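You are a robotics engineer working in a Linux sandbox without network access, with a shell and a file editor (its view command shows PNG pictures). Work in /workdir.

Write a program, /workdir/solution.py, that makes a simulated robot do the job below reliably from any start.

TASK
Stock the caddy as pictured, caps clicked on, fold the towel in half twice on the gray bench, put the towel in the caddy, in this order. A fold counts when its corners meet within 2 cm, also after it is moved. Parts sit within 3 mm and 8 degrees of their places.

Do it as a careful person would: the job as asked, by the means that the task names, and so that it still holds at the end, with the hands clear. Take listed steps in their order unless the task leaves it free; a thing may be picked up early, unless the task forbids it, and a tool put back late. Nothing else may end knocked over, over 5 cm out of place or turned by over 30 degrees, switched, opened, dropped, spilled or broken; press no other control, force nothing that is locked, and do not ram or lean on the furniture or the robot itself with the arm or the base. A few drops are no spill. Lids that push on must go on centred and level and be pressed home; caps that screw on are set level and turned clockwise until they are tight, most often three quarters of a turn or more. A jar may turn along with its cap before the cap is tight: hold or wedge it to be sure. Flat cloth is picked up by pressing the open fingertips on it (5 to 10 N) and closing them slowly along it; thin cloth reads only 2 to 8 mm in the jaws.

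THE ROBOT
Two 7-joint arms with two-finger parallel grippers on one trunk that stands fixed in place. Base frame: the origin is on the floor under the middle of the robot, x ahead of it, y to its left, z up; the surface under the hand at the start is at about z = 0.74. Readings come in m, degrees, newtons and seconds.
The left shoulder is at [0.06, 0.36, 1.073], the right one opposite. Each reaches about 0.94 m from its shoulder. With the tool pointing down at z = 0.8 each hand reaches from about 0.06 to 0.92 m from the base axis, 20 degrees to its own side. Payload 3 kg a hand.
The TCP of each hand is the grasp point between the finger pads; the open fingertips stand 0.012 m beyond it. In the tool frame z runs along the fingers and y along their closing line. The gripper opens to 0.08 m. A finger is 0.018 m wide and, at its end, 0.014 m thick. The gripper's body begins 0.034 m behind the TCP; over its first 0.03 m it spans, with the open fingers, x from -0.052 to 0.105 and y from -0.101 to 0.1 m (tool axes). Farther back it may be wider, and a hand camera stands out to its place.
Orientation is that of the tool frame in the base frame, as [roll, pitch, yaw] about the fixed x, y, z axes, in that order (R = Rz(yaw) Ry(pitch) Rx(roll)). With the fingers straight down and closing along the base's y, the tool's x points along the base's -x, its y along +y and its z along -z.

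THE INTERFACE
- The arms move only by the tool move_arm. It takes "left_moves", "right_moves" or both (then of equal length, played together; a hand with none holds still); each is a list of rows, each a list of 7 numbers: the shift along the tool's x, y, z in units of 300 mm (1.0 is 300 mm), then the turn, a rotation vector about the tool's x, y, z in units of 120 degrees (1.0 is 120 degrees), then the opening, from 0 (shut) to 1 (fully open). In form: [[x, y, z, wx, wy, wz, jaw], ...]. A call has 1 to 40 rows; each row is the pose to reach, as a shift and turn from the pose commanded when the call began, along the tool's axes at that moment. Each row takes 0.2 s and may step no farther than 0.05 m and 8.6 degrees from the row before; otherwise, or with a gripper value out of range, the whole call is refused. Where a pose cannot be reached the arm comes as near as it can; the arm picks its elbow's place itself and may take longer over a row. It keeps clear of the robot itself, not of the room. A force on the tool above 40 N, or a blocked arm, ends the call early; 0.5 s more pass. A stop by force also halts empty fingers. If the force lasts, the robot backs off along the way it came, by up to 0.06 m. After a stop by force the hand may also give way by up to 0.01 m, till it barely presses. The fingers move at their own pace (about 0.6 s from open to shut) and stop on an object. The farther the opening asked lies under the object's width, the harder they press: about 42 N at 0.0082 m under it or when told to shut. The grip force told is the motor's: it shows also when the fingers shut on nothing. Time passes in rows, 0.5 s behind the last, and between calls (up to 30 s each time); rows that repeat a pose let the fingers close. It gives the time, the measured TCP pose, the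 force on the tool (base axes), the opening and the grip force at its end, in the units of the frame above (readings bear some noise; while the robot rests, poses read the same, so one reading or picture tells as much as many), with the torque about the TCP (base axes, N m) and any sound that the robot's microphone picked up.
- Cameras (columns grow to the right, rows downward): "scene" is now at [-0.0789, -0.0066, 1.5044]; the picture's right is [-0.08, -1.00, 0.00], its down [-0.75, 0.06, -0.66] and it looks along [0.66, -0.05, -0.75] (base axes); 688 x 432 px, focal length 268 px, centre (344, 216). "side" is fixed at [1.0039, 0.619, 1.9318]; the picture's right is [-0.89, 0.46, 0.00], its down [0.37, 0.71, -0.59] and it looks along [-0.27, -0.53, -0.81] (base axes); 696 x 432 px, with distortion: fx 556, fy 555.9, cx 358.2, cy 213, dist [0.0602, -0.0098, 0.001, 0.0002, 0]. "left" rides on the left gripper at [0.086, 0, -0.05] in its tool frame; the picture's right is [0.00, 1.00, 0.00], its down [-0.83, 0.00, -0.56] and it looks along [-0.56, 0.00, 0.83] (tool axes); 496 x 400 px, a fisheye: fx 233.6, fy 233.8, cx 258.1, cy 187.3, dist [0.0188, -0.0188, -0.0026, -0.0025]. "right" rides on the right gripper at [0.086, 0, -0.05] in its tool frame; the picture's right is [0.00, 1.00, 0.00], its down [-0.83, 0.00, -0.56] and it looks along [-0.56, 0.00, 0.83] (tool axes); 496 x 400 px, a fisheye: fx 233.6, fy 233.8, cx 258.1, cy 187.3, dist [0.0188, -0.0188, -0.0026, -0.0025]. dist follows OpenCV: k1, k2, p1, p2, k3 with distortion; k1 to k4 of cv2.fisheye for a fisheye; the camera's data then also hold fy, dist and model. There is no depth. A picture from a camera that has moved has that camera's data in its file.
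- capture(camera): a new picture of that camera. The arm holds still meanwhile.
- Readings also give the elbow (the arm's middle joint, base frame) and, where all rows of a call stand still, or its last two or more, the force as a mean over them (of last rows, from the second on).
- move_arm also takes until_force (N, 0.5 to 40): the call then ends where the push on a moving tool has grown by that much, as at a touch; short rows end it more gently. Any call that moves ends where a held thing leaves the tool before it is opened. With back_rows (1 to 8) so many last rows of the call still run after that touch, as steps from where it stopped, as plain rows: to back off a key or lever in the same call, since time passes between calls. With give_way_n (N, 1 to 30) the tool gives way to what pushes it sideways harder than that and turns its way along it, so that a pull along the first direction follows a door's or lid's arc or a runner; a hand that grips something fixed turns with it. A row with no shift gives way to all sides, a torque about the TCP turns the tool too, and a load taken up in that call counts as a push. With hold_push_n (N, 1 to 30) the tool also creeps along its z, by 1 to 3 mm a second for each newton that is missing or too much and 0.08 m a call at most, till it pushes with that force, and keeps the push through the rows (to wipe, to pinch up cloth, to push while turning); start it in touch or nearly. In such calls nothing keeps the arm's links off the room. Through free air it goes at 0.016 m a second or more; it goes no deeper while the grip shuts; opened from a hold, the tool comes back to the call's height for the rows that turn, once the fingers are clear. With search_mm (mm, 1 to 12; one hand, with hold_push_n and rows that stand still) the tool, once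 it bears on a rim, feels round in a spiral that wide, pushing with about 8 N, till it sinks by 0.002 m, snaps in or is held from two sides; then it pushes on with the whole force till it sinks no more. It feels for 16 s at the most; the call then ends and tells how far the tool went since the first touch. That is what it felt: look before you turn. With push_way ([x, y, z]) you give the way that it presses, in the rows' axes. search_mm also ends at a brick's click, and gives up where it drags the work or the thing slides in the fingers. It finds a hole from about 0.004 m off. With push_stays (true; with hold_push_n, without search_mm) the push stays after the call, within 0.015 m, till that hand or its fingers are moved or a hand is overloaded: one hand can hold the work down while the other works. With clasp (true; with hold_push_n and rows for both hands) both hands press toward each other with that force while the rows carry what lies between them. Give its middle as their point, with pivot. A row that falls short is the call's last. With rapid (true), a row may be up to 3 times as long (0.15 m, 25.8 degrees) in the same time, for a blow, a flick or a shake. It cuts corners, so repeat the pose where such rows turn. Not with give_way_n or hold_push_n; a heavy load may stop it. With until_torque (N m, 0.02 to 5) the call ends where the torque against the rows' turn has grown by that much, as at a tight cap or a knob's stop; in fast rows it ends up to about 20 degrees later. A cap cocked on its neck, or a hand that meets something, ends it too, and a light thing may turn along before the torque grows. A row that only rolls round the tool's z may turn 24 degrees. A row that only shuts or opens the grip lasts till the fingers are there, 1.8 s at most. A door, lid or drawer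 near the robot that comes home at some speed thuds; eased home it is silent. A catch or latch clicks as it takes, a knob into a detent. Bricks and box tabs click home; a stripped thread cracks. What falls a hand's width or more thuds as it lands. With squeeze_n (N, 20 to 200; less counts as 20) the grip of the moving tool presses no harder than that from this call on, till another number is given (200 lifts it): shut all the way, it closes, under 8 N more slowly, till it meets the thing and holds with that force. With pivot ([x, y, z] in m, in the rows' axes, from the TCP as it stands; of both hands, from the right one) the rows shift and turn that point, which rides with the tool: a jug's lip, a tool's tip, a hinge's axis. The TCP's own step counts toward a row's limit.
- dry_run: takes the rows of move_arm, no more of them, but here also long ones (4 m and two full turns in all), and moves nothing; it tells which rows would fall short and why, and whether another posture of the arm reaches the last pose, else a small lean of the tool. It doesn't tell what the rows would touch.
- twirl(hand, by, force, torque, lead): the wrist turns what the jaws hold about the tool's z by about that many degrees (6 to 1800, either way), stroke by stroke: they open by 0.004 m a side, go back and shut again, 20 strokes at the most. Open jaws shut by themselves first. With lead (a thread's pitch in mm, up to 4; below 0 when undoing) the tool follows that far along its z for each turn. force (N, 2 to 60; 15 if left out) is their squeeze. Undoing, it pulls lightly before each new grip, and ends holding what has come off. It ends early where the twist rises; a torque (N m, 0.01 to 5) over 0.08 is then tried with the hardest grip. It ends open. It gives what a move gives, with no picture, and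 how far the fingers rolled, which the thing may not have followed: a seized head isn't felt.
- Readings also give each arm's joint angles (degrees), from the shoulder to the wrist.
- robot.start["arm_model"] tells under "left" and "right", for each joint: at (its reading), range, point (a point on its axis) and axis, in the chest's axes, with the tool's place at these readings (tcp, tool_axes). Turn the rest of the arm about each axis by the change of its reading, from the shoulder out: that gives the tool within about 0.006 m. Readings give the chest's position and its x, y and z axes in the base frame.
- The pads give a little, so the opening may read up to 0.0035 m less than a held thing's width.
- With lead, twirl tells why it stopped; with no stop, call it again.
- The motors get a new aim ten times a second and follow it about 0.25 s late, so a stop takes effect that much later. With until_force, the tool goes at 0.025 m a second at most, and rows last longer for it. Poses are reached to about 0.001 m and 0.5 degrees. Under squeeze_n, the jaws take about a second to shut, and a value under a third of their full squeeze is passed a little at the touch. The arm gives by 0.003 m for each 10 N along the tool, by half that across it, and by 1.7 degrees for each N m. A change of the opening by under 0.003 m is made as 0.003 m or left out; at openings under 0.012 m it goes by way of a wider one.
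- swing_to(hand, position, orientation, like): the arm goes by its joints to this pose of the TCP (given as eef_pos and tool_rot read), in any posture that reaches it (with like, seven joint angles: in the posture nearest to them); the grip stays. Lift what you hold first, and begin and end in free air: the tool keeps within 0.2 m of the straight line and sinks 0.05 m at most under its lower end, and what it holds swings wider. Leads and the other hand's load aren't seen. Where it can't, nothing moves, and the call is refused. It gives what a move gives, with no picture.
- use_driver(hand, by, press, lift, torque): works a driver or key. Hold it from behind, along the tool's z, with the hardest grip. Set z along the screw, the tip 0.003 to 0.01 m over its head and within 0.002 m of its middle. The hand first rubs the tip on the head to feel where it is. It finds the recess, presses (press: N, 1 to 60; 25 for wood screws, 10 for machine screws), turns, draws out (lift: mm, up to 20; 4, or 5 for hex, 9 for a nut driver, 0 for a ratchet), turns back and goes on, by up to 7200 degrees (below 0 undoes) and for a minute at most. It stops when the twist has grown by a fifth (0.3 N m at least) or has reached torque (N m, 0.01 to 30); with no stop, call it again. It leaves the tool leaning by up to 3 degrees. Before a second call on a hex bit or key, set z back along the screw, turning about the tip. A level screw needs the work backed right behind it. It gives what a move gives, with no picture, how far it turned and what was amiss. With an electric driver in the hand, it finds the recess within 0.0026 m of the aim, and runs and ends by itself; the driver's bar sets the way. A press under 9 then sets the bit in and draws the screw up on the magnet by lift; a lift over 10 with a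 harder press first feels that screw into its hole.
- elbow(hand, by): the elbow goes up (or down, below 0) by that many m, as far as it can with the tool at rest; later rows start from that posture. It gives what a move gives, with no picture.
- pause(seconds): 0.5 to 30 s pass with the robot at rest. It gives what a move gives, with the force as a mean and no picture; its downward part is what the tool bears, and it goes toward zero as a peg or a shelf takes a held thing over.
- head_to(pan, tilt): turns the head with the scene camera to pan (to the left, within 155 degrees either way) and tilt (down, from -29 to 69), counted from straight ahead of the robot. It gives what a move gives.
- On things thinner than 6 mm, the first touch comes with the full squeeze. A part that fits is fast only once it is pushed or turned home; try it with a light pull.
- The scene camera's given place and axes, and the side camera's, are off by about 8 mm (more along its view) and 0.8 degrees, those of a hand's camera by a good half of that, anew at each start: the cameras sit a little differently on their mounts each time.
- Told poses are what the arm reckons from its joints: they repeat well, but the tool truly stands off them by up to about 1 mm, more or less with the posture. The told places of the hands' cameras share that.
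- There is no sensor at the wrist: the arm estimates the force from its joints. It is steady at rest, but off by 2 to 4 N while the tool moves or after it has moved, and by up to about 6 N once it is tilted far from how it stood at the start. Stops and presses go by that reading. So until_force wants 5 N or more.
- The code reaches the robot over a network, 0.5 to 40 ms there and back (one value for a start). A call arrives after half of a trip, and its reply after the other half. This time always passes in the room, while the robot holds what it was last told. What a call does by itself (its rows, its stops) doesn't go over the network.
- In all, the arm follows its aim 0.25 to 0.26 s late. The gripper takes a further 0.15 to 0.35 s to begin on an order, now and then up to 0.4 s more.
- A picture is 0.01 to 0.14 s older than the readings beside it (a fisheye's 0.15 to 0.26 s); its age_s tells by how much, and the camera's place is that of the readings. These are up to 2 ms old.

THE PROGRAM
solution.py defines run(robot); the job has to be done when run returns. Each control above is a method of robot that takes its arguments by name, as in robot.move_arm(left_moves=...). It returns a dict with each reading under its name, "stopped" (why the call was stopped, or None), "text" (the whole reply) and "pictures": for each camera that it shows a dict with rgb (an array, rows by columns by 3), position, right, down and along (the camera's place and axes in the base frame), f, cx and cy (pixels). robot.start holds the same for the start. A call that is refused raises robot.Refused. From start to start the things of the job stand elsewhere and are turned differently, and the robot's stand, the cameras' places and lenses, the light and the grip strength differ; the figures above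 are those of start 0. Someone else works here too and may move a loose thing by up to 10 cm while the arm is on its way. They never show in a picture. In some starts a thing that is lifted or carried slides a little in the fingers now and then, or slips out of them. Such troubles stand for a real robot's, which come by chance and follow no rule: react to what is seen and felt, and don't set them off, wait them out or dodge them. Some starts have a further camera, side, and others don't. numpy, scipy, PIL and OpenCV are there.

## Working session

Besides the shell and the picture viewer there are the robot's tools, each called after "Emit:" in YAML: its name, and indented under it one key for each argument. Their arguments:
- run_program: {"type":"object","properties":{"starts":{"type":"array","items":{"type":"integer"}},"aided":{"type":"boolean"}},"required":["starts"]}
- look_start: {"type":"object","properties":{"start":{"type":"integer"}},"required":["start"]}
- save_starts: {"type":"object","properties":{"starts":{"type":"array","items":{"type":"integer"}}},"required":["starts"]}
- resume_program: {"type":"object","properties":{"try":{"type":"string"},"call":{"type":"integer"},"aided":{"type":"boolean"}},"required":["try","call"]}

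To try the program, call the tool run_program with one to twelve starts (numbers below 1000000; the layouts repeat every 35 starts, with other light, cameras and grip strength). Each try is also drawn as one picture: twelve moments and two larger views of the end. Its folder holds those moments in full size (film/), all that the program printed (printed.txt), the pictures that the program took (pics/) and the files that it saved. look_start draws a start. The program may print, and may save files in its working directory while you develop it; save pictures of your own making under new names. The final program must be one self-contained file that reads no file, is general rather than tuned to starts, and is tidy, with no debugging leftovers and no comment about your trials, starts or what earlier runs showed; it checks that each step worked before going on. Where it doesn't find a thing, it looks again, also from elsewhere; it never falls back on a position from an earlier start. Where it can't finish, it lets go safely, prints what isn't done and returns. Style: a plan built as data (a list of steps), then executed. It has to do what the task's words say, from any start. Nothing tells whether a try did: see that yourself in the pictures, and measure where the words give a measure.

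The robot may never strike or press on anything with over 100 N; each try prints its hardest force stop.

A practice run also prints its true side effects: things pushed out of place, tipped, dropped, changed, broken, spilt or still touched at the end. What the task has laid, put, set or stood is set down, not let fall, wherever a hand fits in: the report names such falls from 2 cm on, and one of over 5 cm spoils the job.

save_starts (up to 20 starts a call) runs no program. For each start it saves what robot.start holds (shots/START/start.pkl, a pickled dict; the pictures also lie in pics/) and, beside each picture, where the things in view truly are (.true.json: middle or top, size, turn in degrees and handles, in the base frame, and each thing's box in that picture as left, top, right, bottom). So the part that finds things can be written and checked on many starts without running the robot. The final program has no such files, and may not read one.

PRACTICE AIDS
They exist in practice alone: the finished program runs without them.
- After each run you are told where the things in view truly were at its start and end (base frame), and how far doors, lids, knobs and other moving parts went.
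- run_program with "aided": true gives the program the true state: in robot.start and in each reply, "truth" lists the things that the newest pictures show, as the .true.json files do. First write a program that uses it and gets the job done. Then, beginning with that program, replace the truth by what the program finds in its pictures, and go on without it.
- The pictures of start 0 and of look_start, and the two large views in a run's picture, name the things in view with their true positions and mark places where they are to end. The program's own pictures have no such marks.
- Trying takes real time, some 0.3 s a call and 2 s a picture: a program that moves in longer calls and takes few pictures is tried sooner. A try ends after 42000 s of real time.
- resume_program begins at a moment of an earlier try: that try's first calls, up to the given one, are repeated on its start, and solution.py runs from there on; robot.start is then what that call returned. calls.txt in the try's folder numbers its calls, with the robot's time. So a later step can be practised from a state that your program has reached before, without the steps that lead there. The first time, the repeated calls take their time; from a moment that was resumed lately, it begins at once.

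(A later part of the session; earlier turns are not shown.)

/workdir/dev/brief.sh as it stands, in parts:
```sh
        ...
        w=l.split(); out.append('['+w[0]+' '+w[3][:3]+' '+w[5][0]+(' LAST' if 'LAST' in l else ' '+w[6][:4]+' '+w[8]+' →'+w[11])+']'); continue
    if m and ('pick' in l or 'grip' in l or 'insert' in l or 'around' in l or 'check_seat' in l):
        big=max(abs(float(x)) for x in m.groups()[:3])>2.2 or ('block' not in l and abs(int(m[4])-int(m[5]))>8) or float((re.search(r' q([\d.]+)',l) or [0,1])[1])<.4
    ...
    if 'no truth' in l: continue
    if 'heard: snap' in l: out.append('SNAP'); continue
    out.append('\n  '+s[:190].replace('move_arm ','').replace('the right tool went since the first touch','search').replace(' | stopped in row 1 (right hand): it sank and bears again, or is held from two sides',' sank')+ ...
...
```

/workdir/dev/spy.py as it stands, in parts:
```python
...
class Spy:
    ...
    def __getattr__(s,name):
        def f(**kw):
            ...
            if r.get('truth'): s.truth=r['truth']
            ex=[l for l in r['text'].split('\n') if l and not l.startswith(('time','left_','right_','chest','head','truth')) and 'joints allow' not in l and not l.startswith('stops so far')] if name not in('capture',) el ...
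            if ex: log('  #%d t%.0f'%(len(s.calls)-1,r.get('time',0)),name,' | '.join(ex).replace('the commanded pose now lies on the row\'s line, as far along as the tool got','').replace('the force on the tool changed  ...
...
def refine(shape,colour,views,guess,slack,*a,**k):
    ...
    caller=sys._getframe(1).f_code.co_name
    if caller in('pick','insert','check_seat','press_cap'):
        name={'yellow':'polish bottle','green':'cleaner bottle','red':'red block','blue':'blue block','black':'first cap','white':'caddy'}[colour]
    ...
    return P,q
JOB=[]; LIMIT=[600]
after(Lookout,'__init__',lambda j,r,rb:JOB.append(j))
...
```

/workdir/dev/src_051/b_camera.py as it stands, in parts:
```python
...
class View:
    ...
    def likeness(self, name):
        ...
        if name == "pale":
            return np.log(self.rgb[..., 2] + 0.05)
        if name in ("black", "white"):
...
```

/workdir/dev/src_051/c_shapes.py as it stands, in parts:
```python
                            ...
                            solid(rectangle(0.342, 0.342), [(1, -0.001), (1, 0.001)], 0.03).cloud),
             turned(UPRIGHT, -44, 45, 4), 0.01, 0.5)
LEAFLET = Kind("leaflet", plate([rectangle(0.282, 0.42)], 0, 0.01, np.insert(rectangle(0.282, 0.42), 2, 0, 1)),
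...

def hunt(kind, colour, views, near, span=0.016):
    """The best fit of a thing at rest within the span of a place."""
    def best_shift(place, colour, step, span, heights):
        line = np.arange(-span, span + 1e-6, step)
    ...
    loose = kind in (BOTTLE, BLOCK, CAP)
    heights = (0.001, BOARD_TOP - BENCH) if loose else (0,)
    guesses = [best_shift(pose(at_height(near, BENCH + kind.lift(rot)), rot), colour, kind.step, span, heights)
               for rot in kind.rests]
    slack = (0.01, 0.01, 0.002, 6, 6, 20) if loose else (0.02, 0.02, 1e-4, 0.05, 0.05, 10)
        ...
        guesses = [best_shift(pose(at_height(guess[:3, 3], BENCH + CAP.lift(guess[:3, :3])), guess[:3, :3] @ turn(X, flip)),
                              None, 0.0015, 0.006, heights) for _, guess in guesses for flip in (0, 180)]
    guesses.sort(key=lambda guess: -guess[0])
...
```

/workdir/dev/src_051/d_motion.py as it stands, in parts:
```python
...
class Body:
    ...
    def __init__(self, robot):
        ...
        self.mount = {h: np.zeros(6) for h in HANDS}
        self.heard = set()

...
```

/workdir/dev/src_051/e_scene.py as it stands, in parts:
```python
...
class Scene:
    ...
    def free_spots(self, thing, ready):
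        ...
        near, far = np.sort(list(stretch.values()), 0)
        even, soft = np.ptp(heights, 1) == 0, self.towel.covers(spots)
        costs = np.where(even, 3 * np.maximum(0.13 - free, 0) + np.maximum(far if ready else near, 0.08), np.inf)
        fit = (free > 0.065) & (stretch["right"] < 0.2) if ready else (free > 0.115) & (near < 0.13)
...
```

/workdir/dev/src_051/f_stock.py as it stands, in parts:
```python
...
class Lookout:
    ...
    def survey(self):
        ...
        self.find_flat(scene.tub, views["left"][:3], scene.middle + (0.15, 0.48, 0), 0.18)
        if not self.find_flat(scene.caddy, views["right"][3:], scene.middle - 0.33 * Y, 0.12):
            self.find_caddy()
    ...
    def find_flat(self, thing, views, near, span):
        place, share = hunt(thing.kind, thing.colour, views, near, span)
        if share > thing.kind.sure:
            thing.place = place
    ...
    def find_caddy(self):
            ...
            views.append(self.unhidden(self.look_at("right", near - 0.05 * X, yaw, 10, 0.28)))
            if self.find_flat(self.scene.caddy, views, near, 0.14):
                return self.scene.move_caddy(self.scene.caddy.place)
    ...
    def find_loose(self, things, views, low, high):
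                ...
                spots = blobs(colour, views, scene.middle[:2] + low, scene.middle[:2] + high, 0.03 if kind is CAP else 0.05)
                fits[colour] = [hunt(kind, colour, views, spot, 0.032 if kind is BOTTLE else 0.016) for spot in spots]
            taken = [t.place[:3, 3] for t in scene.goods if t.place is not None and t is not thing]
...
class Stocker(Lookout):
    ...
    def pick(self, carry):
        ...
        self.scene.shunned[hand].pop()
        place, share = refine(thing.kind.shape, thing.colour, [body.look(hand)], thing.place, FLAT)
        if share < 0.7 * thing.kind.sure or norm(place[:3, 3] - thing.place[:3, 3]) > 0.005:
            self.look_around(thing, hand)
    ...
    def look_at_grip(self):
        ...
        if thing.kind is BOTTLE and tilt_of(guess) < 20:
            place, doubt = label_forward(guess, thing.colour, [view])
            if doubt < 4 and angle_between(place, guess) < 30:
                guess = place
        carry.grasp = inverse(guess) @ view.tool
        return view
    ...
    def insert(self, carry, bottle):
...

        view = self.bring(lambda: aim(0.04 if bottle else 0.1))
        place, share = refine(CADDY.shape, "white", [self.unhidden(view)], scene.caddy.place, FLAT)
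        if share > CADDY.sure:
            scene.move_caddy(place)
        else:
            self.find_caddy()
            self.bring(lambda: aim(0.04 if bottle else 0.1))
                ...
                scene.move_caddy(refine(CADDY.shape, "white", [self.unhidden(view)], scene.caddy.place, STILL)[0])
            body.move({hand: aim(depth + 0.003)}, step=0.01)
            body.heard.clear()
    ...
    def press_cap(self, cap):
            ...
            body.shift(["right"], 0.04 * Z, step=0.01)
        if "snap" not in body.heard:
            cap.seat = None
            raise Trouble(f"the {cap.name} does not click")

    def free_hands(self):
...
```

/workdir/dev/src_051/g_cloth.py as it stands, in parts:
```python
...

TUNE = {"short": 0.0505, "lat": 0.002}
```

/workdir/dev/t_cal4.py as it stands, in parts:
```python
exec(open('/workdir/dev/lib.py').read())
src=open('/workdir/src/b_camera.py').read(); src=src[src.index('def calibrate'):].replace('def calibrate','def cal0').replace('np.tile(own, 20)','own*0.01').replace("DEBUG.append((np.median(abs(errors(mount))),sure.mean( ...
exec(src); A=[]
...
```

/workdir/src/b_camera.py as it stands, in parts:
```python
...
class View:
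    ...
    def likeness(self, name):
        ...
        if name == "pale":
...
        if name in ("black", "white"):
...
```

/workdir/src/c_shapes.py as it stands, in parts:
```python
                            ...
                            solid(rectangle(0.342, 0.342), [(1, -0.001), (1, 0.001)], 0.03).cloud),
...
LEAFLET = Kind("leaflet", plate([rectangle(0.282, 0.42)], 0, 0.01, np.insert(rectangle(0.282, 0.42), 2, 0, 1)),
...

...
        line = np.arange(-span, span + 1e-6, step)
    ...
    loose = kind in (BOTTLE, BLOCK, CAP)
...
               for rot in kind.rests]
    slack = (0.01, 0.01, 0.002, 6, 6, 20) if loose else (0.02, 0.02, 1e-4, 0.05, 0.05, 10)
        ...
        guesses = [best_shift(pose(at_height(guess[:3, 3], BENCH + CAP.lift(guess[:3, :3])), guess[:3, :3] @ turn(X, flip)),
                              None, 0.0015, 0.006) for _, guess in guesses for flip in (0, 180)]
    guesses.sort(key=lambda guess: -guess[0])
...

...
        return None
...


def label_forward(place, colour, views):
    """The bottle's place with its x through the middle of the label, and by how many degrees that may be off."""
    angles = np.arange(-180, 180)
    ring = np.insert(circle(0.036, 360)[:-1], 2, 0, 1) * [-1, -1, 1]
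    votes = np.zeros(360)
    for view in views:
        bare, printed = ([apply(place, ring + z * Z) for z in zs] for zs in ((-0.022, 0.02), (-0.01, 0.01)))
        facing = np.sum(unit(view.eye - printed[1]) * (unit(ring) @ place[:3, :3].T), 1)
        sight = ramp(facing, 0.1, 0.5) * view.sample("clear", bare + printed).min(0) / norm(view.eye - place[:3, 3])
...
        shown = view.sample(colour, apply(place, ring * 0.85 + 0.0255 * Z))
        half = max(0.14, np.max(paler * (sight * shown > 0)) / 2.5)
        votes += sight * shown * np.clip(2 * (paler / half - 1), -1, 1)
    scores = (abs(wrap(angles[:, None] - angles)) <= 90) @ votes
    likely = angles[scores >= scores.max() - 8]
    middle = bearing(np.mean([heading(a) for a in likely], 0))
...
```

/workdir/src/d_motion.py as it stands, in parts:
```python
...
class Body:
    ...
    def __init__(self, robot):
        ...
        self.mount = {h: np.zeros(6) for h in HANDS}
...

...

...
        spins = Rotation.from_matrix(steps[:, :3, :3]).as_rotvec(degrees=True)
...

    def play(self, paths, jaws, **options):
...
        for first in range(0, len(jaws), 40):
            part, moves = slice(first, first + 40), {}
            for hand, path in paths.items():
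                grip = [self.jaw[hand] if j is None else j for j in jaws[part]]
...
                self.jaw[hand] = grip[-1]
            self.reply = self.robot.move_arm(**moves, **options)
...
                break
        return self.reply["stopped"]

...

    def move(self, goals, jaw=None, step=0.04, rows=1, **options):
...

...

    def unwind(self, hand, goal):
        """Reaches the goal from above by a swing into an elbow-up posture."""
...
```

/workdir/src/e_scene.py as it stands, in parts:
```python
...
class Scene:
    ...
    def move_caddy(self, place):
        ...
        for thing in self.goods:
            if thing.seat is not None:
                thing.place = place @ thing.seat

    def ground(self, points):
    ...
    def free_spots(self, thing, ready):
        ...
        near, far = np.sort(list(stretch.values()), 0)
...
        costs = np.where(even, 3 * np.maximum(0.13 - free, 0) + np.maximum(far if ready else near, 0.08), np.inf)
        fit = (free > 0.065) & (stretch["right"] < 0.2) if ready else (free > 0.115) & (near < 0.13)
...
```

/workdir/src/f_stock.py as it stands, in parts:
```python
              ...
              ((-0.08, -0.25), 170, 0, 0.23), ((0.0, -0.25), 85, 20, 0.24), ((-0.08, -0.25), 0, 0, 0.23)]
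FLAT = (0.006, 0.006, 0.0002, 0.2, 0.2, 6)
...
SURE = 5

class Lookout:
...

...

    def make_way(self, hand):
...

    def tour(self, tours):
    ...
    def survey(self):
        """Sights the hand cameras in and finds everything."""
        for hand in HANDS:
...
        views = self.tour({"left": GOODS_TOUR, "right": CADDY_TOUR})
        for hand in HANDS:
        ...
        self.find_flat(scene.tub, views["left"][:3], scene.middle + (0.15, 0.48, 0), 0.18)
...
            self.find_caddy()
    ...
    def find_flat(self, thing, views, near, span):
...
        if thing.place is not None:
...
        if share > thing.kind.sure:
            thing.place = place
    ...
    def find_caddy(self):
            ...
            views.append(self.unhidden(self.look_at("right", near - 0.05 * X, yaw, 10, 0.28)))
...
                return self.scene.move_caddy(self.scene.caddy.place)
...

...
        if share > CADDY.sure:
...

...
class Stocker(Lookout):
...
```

View /workdir/dev/a.png

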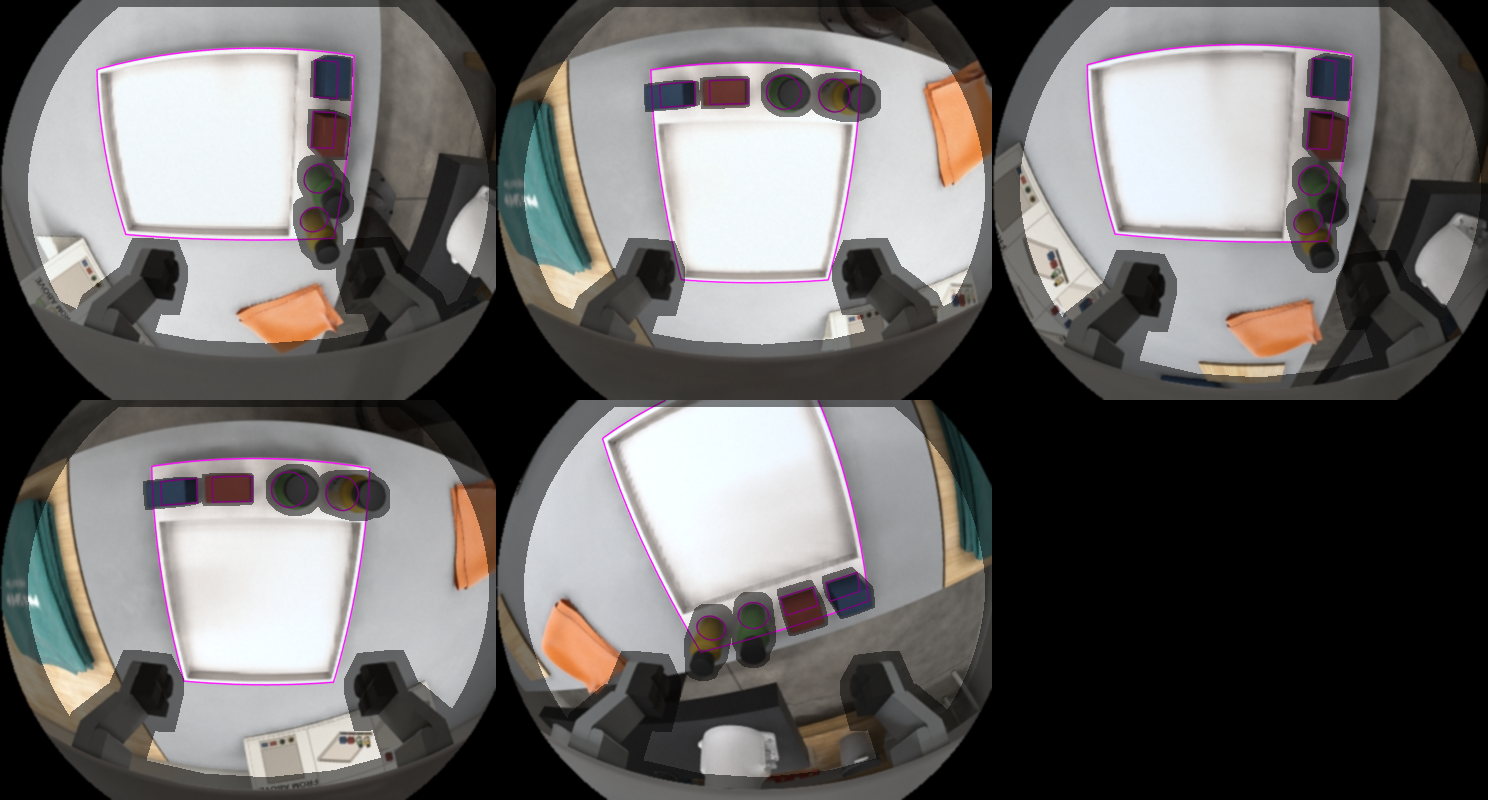

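```bash
cd /workdir && cp -r src dev/src_051 && python - <<'E'
import re
def sub(f,a,b,n=1):
    s=open('src/'+f).read(); assert s.count(a)>=1,(f,a); assert n==0 or s.count(a)==n,(f,a,s.count(a)); open('src/'+f,'w').write(s.replace(a,b))
# ---- motion
sub('d_motion.py','''    def play(self, paths, jaws, **options):
        """Runs one row for each pose; tells why it was stopped, if it was."""
        for first in range(0, len(jaws), 40):
            part, moves = slice(first, first + 40), {}
            for hand, path in paths.items():
                steps = inverse(self.tcp(hand)) @ np.array(path[part])
                spins = Rotation.from_matrix(steps[:, :3, :3]).as_rotvec(degrees=True)
                grip = [self.jaw[hand] if j is None else j for j in jaws[part]]
                moves[hand + "_moves"] = np.column_stack([steps[:, :3, 3] / 0.3, spins / 120,
                                                          np.clip(grip, 0, OPEN) / OPEN]).tolist()
                self.jaw[hand] = grip[-1]
            self.reply = self.robot.move_arm(**moves, **options)
            self.heard |= {sound for sound in ("snap",) if sound in self.reply.get("heard", "")}
            if self.reply["stopped"]:
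                break
        return self.reply["stopped"]
''','''    def rows(self, hand, path, jaws):
        steps = inverse(self.tcp(hand)) @ np.array(path)
        spins = Rotation.from_matrix(steps[:, :3, :3]).as_rotvec(degrees=True)
        return np.column_stack([steps[:, :3, 3] / 0.3, spins / 120, np.clip(jaws, 0, OPEN) / OPEN]).tolist()

    def play(self, paths, jaws, **options):
        """Runs one row for each pose, till one falls short; tells why it was stopped, if it was."""
        for first in range(0, len(jaws), 40):
            part, moves = slice(first, first + 40), {}
            for hand, path in paths.items():
                grip = [self.jaw[hand] if j is None else j for j in jaws[part]]
                moves[hand + "_moves"] = self.rows(hand, path[part], grip)
                self.jaw[hand] = grip[-1]
            self.reply = self.robot.move_arm(**moves, **options)
            self.clicked |= "snap" in self.reply.get("heard", "")
            if self.reply["stopped"] or "out of reach" in self.reply["text"]:
                break
        return self.reply["stopped"]

    def could_follow(self, paths):
        """Whether the hands could travel to their paths and follow them together."""
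        paths = {hand: self.route(hand, path[0], 0.95)[1:] + path[1:] for hand, path in paths.items()}
        moves = {hand + "_moves": self.rows(hand, path, [0.06] * len(path)) for hand, path in paths.items()}
        return "fall short" not in self.robot.dry_run(**moves)["text"]
''')
sub('d_motion.py','self.heard = set()','self.clicked = False')
sub('d_motion.py','''    def unwind(self, hand, goal):''','''    def twist(self, hand):
        """By how many degrees the shoulder is off the plain elbow-up posture."""
        return np.degrees(abs(self.joints(hand) - self.arms[hand].solve(self.tcp(hand))[0][0])[:3].max())

    def unwind(self, hand, goal):''')
# ---- shapes
sub('c_shapes.py','turned(UPRIGHT, -44, 45, 4), 0.01, 0.5)','turned(UPRIGHT, -44, 45, 4), 0.01, 0.25)')
sub('c_shapes.py','''def hunt(kind, colour, views, near, span=0.016):
    """The best fit of a thing at rest within the span of a place."""''','''def hunt(kind, colour, views, near, span, heights=(0,)):
    """The best fit of a thing that rests within the span of a place, at one of these heights over the bench."""''')
sub('c_shapes.py','''    heights = (0.001, BOARD_TOP - BENCH) if loose else (0,)
    guesses = [best_shift(pose(at_height(near, BENCH + kind.lift(rot)), rot), colour, kind.step, span, heights)
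               for rot in kind.rests]''','''    guesses = [best_shift(pose(at_height(near, BENCH + kind.lift(rot)), rot), None if kind is CADDY else colour, kind.step, span)
               for rot in kind.rests]''')
sub('c_shapes.py','def best_shift(place, colour, step, span, heights):','def best_shift(place, colour, step, span):')
sub('c_shapes.py','None, 0.0015, 0.006, heights) for','None, 0.0015, 0.006) for')
s=open('src/c_shapes.py').read()
s=s[:s.index('def label_forward')]+'''def label_turn(place, view):
    """By how many degrees an edge of the label is seen off where the bottle's place has it; None if none shows plainly."""
    fitted, share = refine(BOTTLE.shape, None, [view], place, (0.002, 0.002, 0.0003, 1, 1, 0.01), reaches=(3, 2))
    eye = apply(inverse(fitted), view.eye)
    side, turns = np.sign(eye[1]), np.arange(-28, 29)
    ring = np.array([heading(91 * side + by) for by in turns])
    points = apply(fitted, 0.0184 * ring + np.reshape([-16, -13, -10, 4, 7, 10], (-1, 1, 1)) * Z / 1000)
    pale = view.sample("pale", points)
    fall = np.median(-side * ndimage.gaussian_filter1d(pale / pale.mean(), 2.5, 1, order=1), 0)
    edge = 8 + np.argmax(fall[8:-8])
    if (share < 0.45 or fall[edge] < 0.03 or level(eye) @ ring[edge] < 0.7 or unit(eye)[2] > 0.9
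            or view.sample("clear", points[:, edge]).min() < 0.9):
        return None
    return np.average(turns, weights=np.maximum(fall - 0.6 * fall[edge], 0) * (abs(turns - turns[edge]) < 7))


def label_forward(place, colour, views):
    """The bottle's place with its x through the middle of the label, and by how many degrees that may be off."""
    angles = np.arange(-180, 180)
    ring = np.insert(circle(0.036, 360)[:-1], 2, 0, 1) * [-1, -1, 1]
    votes = np.zeros(360)
    for view in views:
        bare, printed = ([apply(place, ring + z * Z) for z in zs] for zs in ((-0.022, 0.02), (-0.01, 0.01)))
        facing = np.sum(unit(view.eye - printed[1]) * (unit(ring) @ place[:3, :3].T), 1)
        sight = ramp(facing, 0.1, 0.5) * view.sample("clear", bare + printed).min(0) / norm(view.eye - place[:3, 3])
        paler = np.log(view.sample("pale", printed) + 1e-3).mean(0) - np.log(view.sample("pale", bare) + 1e-3).mean(0)
        shown = view.sample(colour, apply(place, ring * 0.85 + 0.0255 * Z))
        half = max(0.14, np.max(paler * (sight * shown > 0)) / 2.5)
        votes += sight * shown * np.clip(2 * (paler / half - 1), -1, 1)
    scores = (abs(wrap(angles[:, None] - angles)) <= 90) @ votes
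    likely = angles[scores >= scores.max() - 8]
    middle = bearing(np.mean([heading(a) for a in likely], 0))
    place, doubt = place @ spun(Z, middle), abs(wrap(likely - middle)).max()
    turns = [by for by in (label_turn(place, view) for view in views) if by is not None]
    if turns and doubt < 20:
        return place @ spun(Z, np.mean(turns)), np.ptp(turns)
    return place, max(doubt, 8)
'''
open('src/c_shapes.py','w').write(s)
sub('b_camera.py','return np.log(self.rgb[..., 2] + 0.05)','return self.rgb[..., 2] + 0.05')
# ---- scene
sub('e_scene.py','''        even, soft = np.ptp(heights, 1) == 0, self.towel.covers(spots)
''','''        on_towel = self.towel.covers(spots[:, None] + np.insert(circle(0.11, 12), 2, 0, 1))
        soft = on_towel.all(1)
        even = (np.ptp(heights, 1) == 0) & (soft == on_towel.any(1))
''')
# ---- lookout
sub('f_stock.py','''    def make_way(self, hand):
        """Parks the other hand."""
        other = OTHER[hand]
        if not self.body.is_at(other, self.parking(other)):
            self.go({other: self.parking(other)}, OPEN)
''','''    def park(self, hand):
        """Takes the empty hand aside, and its arm into a plain posture."""
        if not self.body.is_at(hand, self.parking(hand)):
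            self.go({hand: self.parking(hand)}, OPEN)
        if self.body.twist(hand) > 15:
            self.body.unwind(hand, self.parking(hand))

    def make_way(self, hand):
        """Parks the other hand, and this one, too, if it is empty and its arm has wound itself up."""
        self.park(OTHER[hand])
        if not self.held and self.body.twist(hand) > 90:
            self.park(hand)
''')
sub('f_stock.py','''        """Sights the hand cameras in and finds everything."""
''','''        """Sights the hand cameras in and finds everything."""
        for hand in HANDS:
            if self.body.twist(hand) > 45:
                self.park(hand)
''')
sub('f_stock.py','''        if not self.find_flat(scene.caddy, views["right"][3:], scene.middle - 0.33 * Y, 0.12):''','''        if not self.find_flat(scene.caddy, [self.unhidden(v) for v in views["right"][3:]], scene.middle - 0.33 * Y, 0.12):''')
sub('f_stock.py','''        place, share = hunt(thing.kind, thing.colour, views, near, span)
        if share''','''        fits = [hunt(thing.kind, thing.colour, views, near, span)]
        if thing.place is not None:
            fits.append(refine(thing.kind.shape, thing.colour, views, thing.place, FLAT, reaches=(9, 5, 3, 2)))
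        place, share = max(fits, key=lambda fit: fit[1])
        if share''')
sub('f_stock.py','''            if self.find_flat(self.scene.caddy, views, near, 0.14):''','''            if len(views) > 1 and self.find_flat(self.scene.caddy, views, near, 0.14):''')
sub('f_stock.py','''                fits[colour] = [hunt(kind, colour, views, spot, 0.032 if kind is BOTTLE else 0.016) for spot in spots]''','''                fits[colour] = [hunt(kind, colour, views, spot, 0.032 if kind is BOTTLE else 0.016,
                                     (0.001, max(scene.ground(spot), BOARD_TOP) - BENCH)) for spot in spots]''')
sub('f_stock.py','''        place, share = refine(thing.kind.shape, thing.colour, [body.look(hand)], thing.place, FLAT)
''','''        unturned = thing.kind is BOTTLE and tilt_of(thing.place) < 5
        place, share = refine(thing.kind.shape, thing.colour, [body.look(hand)], thing.place, SLID if unturned else FLAT)
''')
sub('f_stock.py','''FLAT = (0.006, 0.006, 0.0002, 0.2, 0.2, 6)
''','''FLAT = (0.006, 0.006, 0.0002, 0.2, 0.2, 6)
SLID = (0.006, 0.006, 0.0002, 0.2, 0.2, 0.01)
''')
sub('f_stock.py','''            place, doubt = label_forward(guess, thing.colour, [view])
            if doubt < 4 and angle_between(place, guess) < 30:
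                guess = place
''','''            guess = guess @ spun(Z, label_turn(guess, view) or 0)
''')
s=open('src/f_stock.py').read()
a=s.index('            body.move({hand: aim(depth + 0.003)}, step=0.01)'); b=s.index('    def press_cap')
s=s[:a]+'''            body.clicked = False
            if self.feel_in(aim(0), depth):
                if bottle and not body.clicked:
                    body.move({hand: body.tcp(hand)}, rows=8, hold_push_n=28, push_way=(-body.tcp(hand)[2, :3]).tolist())
                self.let_go()
                thing.seat = inverse(scene.caddy.place) @ self.seat_of(thing, bottle)
                return scene.move_caddy(scene.caddy.place)
        raise Trouble(f"the {thing.name} does not go in")

    def feel_in(self, home, depth):
        """Lowers the held thing gently toward home, and round about it where it meets the rim; tells whether it sank."""
        body, hand = self.body, self.held.hand
        ahead = level(home[:3, 0]) * PLAY[self.held.thing.kind]
        clear = []
        for x, y in PROBES:
            tool = shifted(home, x * ahead + y * np.cross(Z, ahead))
            body.move({hand: clear + [shifted(tool, (depth + 0.003) * Z)]}, step=0.01)
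            body.move({hand: shifted(tool, -0.003 * Z)}, step=0.002, until_force=6)
            if 0.004 < body.tcp(hand)[2, 3] - home[2, 3] < depth - 0.005:
                body.move({hand: body.tcp(hand)}, rows=8, hold_push_n=12, push_way=(-tool[2, :3]).tolist())
            self.check_grip()
            if body.tcp(hand)[2, 3] - home[2, 3] < depth - 0.008:
                return True
            clear = [shifted(tool, (depth + 0.002) * Z)]
        body.shift([hand], 0.015 * Z, step=0.005)
        return False

    def check_seat(self, thing):
        """Looks from the side whether the thing stands in its pocket; a bottle whose label faces off is loose again."""
        scene, side = self.scene, -np.sign(POCKETS[thing.colour][1] - 0.06)
        for yaw, tilt in (80 * side, -10), (0, 0), (130 * side, -10):
            view = self.look_at("right", thing.place[:3, 3], yaw, tilt, 0.2)
            self.follow_caddy(view)
            view = self.unhidden(view, thing)
            place, share = refine(thing.kind.shape, thing.colour, [view], thing.place, SLID)
            if share > 0.7 * thing.kind.sure and norm(place[:3, 3] - thing.place[:3, 3]) < 0.004:
                off = (thing.kind is BOTTLE and label_turn(place, view)) or 0
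                if abs(off) > 5.5:
                    thing.place, thing.seat = scene.caddy.place @ thing.seat @ spun(Z, off), None
                return abs(off) <= 5.5
        thing.seat = None
        raise Trouble(f"the {thing.name} is not in its seat")

'''+s[b:]
open('src/f_stock.py','w').write(s)
sub('f_stock.py','''        view = self.bring(lambda: aim(0.04 if bottle else 0.1))
        place, share = refine(CADDY.shape, "white", [self.unhidden(view)], scene.caddy.place, FLAT)
        if share > CADDY.sure:
            scene.move_caddy(place)
        else:
''','''        if not self.follow_caddy(self.bring(lambda: aim(0.04 if bottle else 0.1))):
''')
sub('f_stock.py','''    def unhidden(self''','''    def follow_caddy(self, view):
        """Takes down a small shift of the caddy; tells whether the view shows it about where it was."""
        place, share = refine(CADDY.shape, "white", [self.unhidden(view)], self.scene.caddy.place, FLAT, reaches=(8, 5, 3, 2))
        if share > CADDY.sure:
            self.scene.move_caddy(place)
        return share > CADDY.sure

    def unhidden(self''')
sub('f_stock.py','''            if thing.seat is not None:
                return self.press_cap(thing) if bottle else self.check_seat(thing)
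''','''            if thing.seat is not None and (self.press_cap(thing) if bottle else self.check_seat(thing)):
                return
''')
sub('f_stock.py','''        for _ in range(2):
            if "snap" in body.heard:
                return
''','''        for _ in range(2):
            if body.clicked:
                break
''')
sub('f_stock.py','''        if "snap" not in body.heard:
            cap.seat = None
            raise Trouble(f"the {cap.name} does not click")
''','''        if not body.clicked:
            cap.seat = None
            raise Trouble(f"the {cap.name} does not click")
        return True
''')
sub('f_stock.py','''MEETING =''','''PLAY = {BOTTLE: 0.0024, BLOCK: 0.0014, CAP: 0.002}
PROBES = [(0, 0), (1, 0), (-1, 0), (0, 1), (0, -1), (1.5, 1), (-1.5, -1), (1.5, -1), (-1.5, 1)]
MEETING =''')
sub('f_stock.py','''        for hand in HANDS:
            body.rise(hand, 0.93)''','''        for hand in HANDS * 2:
            body.rise(hand, 0.93)''')
# ---- cloth
sub('g_cloth.py','''        stopped = self.body.move(by_hand(pairs), step=step)
        if stopped:
            raise Trouble(stopped)
''','''        """Takes the hands through the poses; where an arm falls a little short, they go on with the next."""
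        while pairs:
            stopped = self.body.move(by_hand(pairs), step=step)
            gaps = [max(norm((self.body.tcp(hand) - goal)[:3, 3]) for hand, goal in pair.items()) for pair in pairs]
            if stopped or min(gaps) > 0.02:
                raise Trouble(stopped or "the hands fall short")
            pairs = pairs[np.argmin(gaps) + 1:]
''')
s=open('src/g_cloth.py').read()
a=s.index('    def strip_place'); b=s.index('    def fold_once')
s=s[:a]+'''    def strip_place(self):
        """Where the strip is best laid, and along which way, for both folds to be in reach and clear of everything."""
        scene, sheet = self.scene, self.cloth
        options = [(scene.middle + (x, y, 0), heading(angle)) for angle in range(0, 41, 5)
                   for x in np.arange(-0.07, 0.001, 0.01) for y in np.arange(-0.02, 0.081, 0.02)]
        points = scene.obstacles()
        feet, tall = spatial.cKDTree(points[:, :2]), points[:, 2] > BOARD_TOP + 0.002
        folds, costs = [], []
        for middle, along in options:
            out = right_of(along)
            first = [swinging(sheet, middle, along, share) for share in (0.75, 1)] + [laying(middle, along, 1.15)]
            second = [across_strip(middle + 0.083 * out + ahead * along, 0.76, along, lean)
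                      for ahead, lean in ((0.16, 3), (-0.12, -10), (-0.205, 0))]
            folds.append((first, second))
            swept = np.array([middle + a * along + b * out for a in (-0.175, 0.175) for b in (-0.085, 0.085, 0.125)])
            overhang = scene.middle[0] - 0.2 - swept[:2, 0]
            costs.append(ramp(feet.query(swept[:, :2])[0].min(), 0.035, 0.01) + 5 * (scene.ground(swept).max() > BENCH + 0.005)
                         + ramp(overhang[0], 0, 0.04) + 5 * ramp(overhang[1], -0.02, 0) + abs(bearing(along) - 12) / 40)
        for hand, tools in by_hand([pair for first, second in folds for pair in first + second]).items():
            room = scene.room(hand, np.array(tools))[0].reshape(len(options), -1).min(1)
            gap, low_gap = (gap_to(hand_parts(0, 0.075), np.array(tools), points[part]).reshape(len(options), -1).min(1)
                            for part in (tall, ~tall))
            costs = costs + (2 * ramp(room, 20, 0) ** 2 + np.maximum(-room, 0) / 5 + 10 * ramp(gap, 0.025, 0) ** 2
                             + 5 * ramp(low_gap, 0.012, 0.004))
        for i in np.argsort(costs)[:60]:
            (middle, along), (first, second) = options[i], folds[i]
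            hover = across_strip(middle + 0.083 * right_of(along) + 0.125 * along, 0.9, along, 3, apart=0.05)
            if all(self.body.could_follow(by_hand(path))
                   for path in ([hover] + second, [on_spine(sheet.middle, BENCH + 0.015, sheet.spine)] + first)):
                return options[i]
        return options[np.argmin(costs)]

'''+s[b:]
open('src/g_cloth.py','w').write(s)
sub('g_cloth.py','''        middle, along = self.strip_place()
''','''        for hand in HANDS:
            self.park(hand)
        middle, along = self.strip_place()
''')
sub('g_cloth.py','''        out = right_of(along)
        self.approach(across_strip(far''','''        out = right_of(along)
        for hand in HANDS:
            self.park(hand)
        self.approach(across_strip(far''')
sub('g_cloth.py','TUNE = {"short": 0.0505, "lat": 0.002}','TUNE = {"short": 0.054, "lat": 0.003}')
E
cd dev; cat > t_b.py <<'E'
exec(open('/workdir/dev/lib.py').read())
for run,nos in(('051_start9',None),('051_start1',None)):
    V,C=views('/workdir/runs/'+run); M=calibrate([v for v in V if v.hand=='right'][:6]); V=[v.corrected(M) for v in V if v.hand=='right']
    c=np.array([t for t in truths(C) if t['name']=='caddy' and 'centre' in t][0]['centre'])
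    for W in (V[3:6],V[-3:],V[-3:-1]):
        for off in((0,0,0),(.05,-.06,0)):
            t=time.time(); P,q=hunt(CADDY,'white',W,c+off,.14); print(run,len(W),'q%.2f'%q,mm(P[:3,3]-c),'%.1fs'%(time.time()-t))
E
python t_b.py
```

```text
051_start9 3 q0.95 [-0.8, 0.1, 0.4] 1.2s
051_start9 3 q0.95 [-0.8, 0.1, 0.4] 1.2s
051_start9 3 q0.65 [-1.2, 0.1, 0.0] 1.2s
051_start9 3 q0.65 [-1.2, 0.1, 0.0] 1.1s
051_start9 2 q0.64 [-1.1, -0.0, 0.1] 0.7s
051_start9 2 q0.64 [-1.1, -0.0, 0.1] 0.7s
051_start1 3 q0.94 [-0.7, -0.0, 0.6] 1.1s
051_start1 3 q0.94 [-0.7, -0.0, 0.6] 1.1s
051_start1 3 q0.70 [-0.1, 0.2, 0.8] 1.0s
051_start1 3 q0.70 [-0.1, 0.2, 0.8] 1.0s
051_start1 2 q0.72 [-0.1, 0.1, 0.6] 0.6s
051_start1 2 q0.72 [-0.1, 0.1, 0.6] 0.7s
```

```bash
cd /workdir/dev; python - <<'E'
s=open('spy.py').read()
s=s.replace("if caller in('pick','insert','check_seat','press_cap'):","if caller in('pick','insert','check_seat','press_cap','follow_caddy'):")
s=s.replace("JOB=[]; LIMIT=[600]","""JOB=[]; LIMIT=[800]
_fi=Stocker.feel_in
def feel_in(j,home,depth):
    n=len(SPY[0].calls); r=_fi(j,home,depth); k=sum('until_force' in c[1] for c in SPY[0].calls[n:]); p=sum('hold_push_n' in c[1] for c in SPY[0].calls[n:])
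    if k>1 or p or not r: log(now(j),'PROBES',k,'push',p,r,'high %.1f'%((j.body.tcp('right')[2,3]-home[2,3])*1000))
    return r
Stocker.feel_in=feel_in
_lt=label_turn
def label_turn(P,v):
    r=_lt(P,v)
    if sys._getframe(1).f_code.co_name=='check_seat': log('    LABEL',r if r is None else '%.1f'%r,'true',[t['yaw']+90 for t in SPY[0].truth or [] if 'bottle' in t['name'] and 'cap' not in t['name'] and norm(np.array(t['centre'])-P[:3,3])<.02])
    return r""")
s=s.replace("if name not in('capture',) else []","if name not in('capture','dry_run') else []")
open('spy.py','w').write(s)
s=open('brief.sh').read()
s=s.replace("or 'check_seat' in l)","or 'check_seat' in l or 'follow_caddy' in l)").replace("    if 'heard: snap' in l:","    if 'LABEL' in l: out.append(s.replace(' true ','/')); continue\n    if 'PROBES' in l: out.append('{'+s.split(' ',2)[2]+'}'); continue\n    if 'heard: snap' in l:")
open('brief.sh','w').write(s)
E
./full.sh
```

```text
(no output)
```

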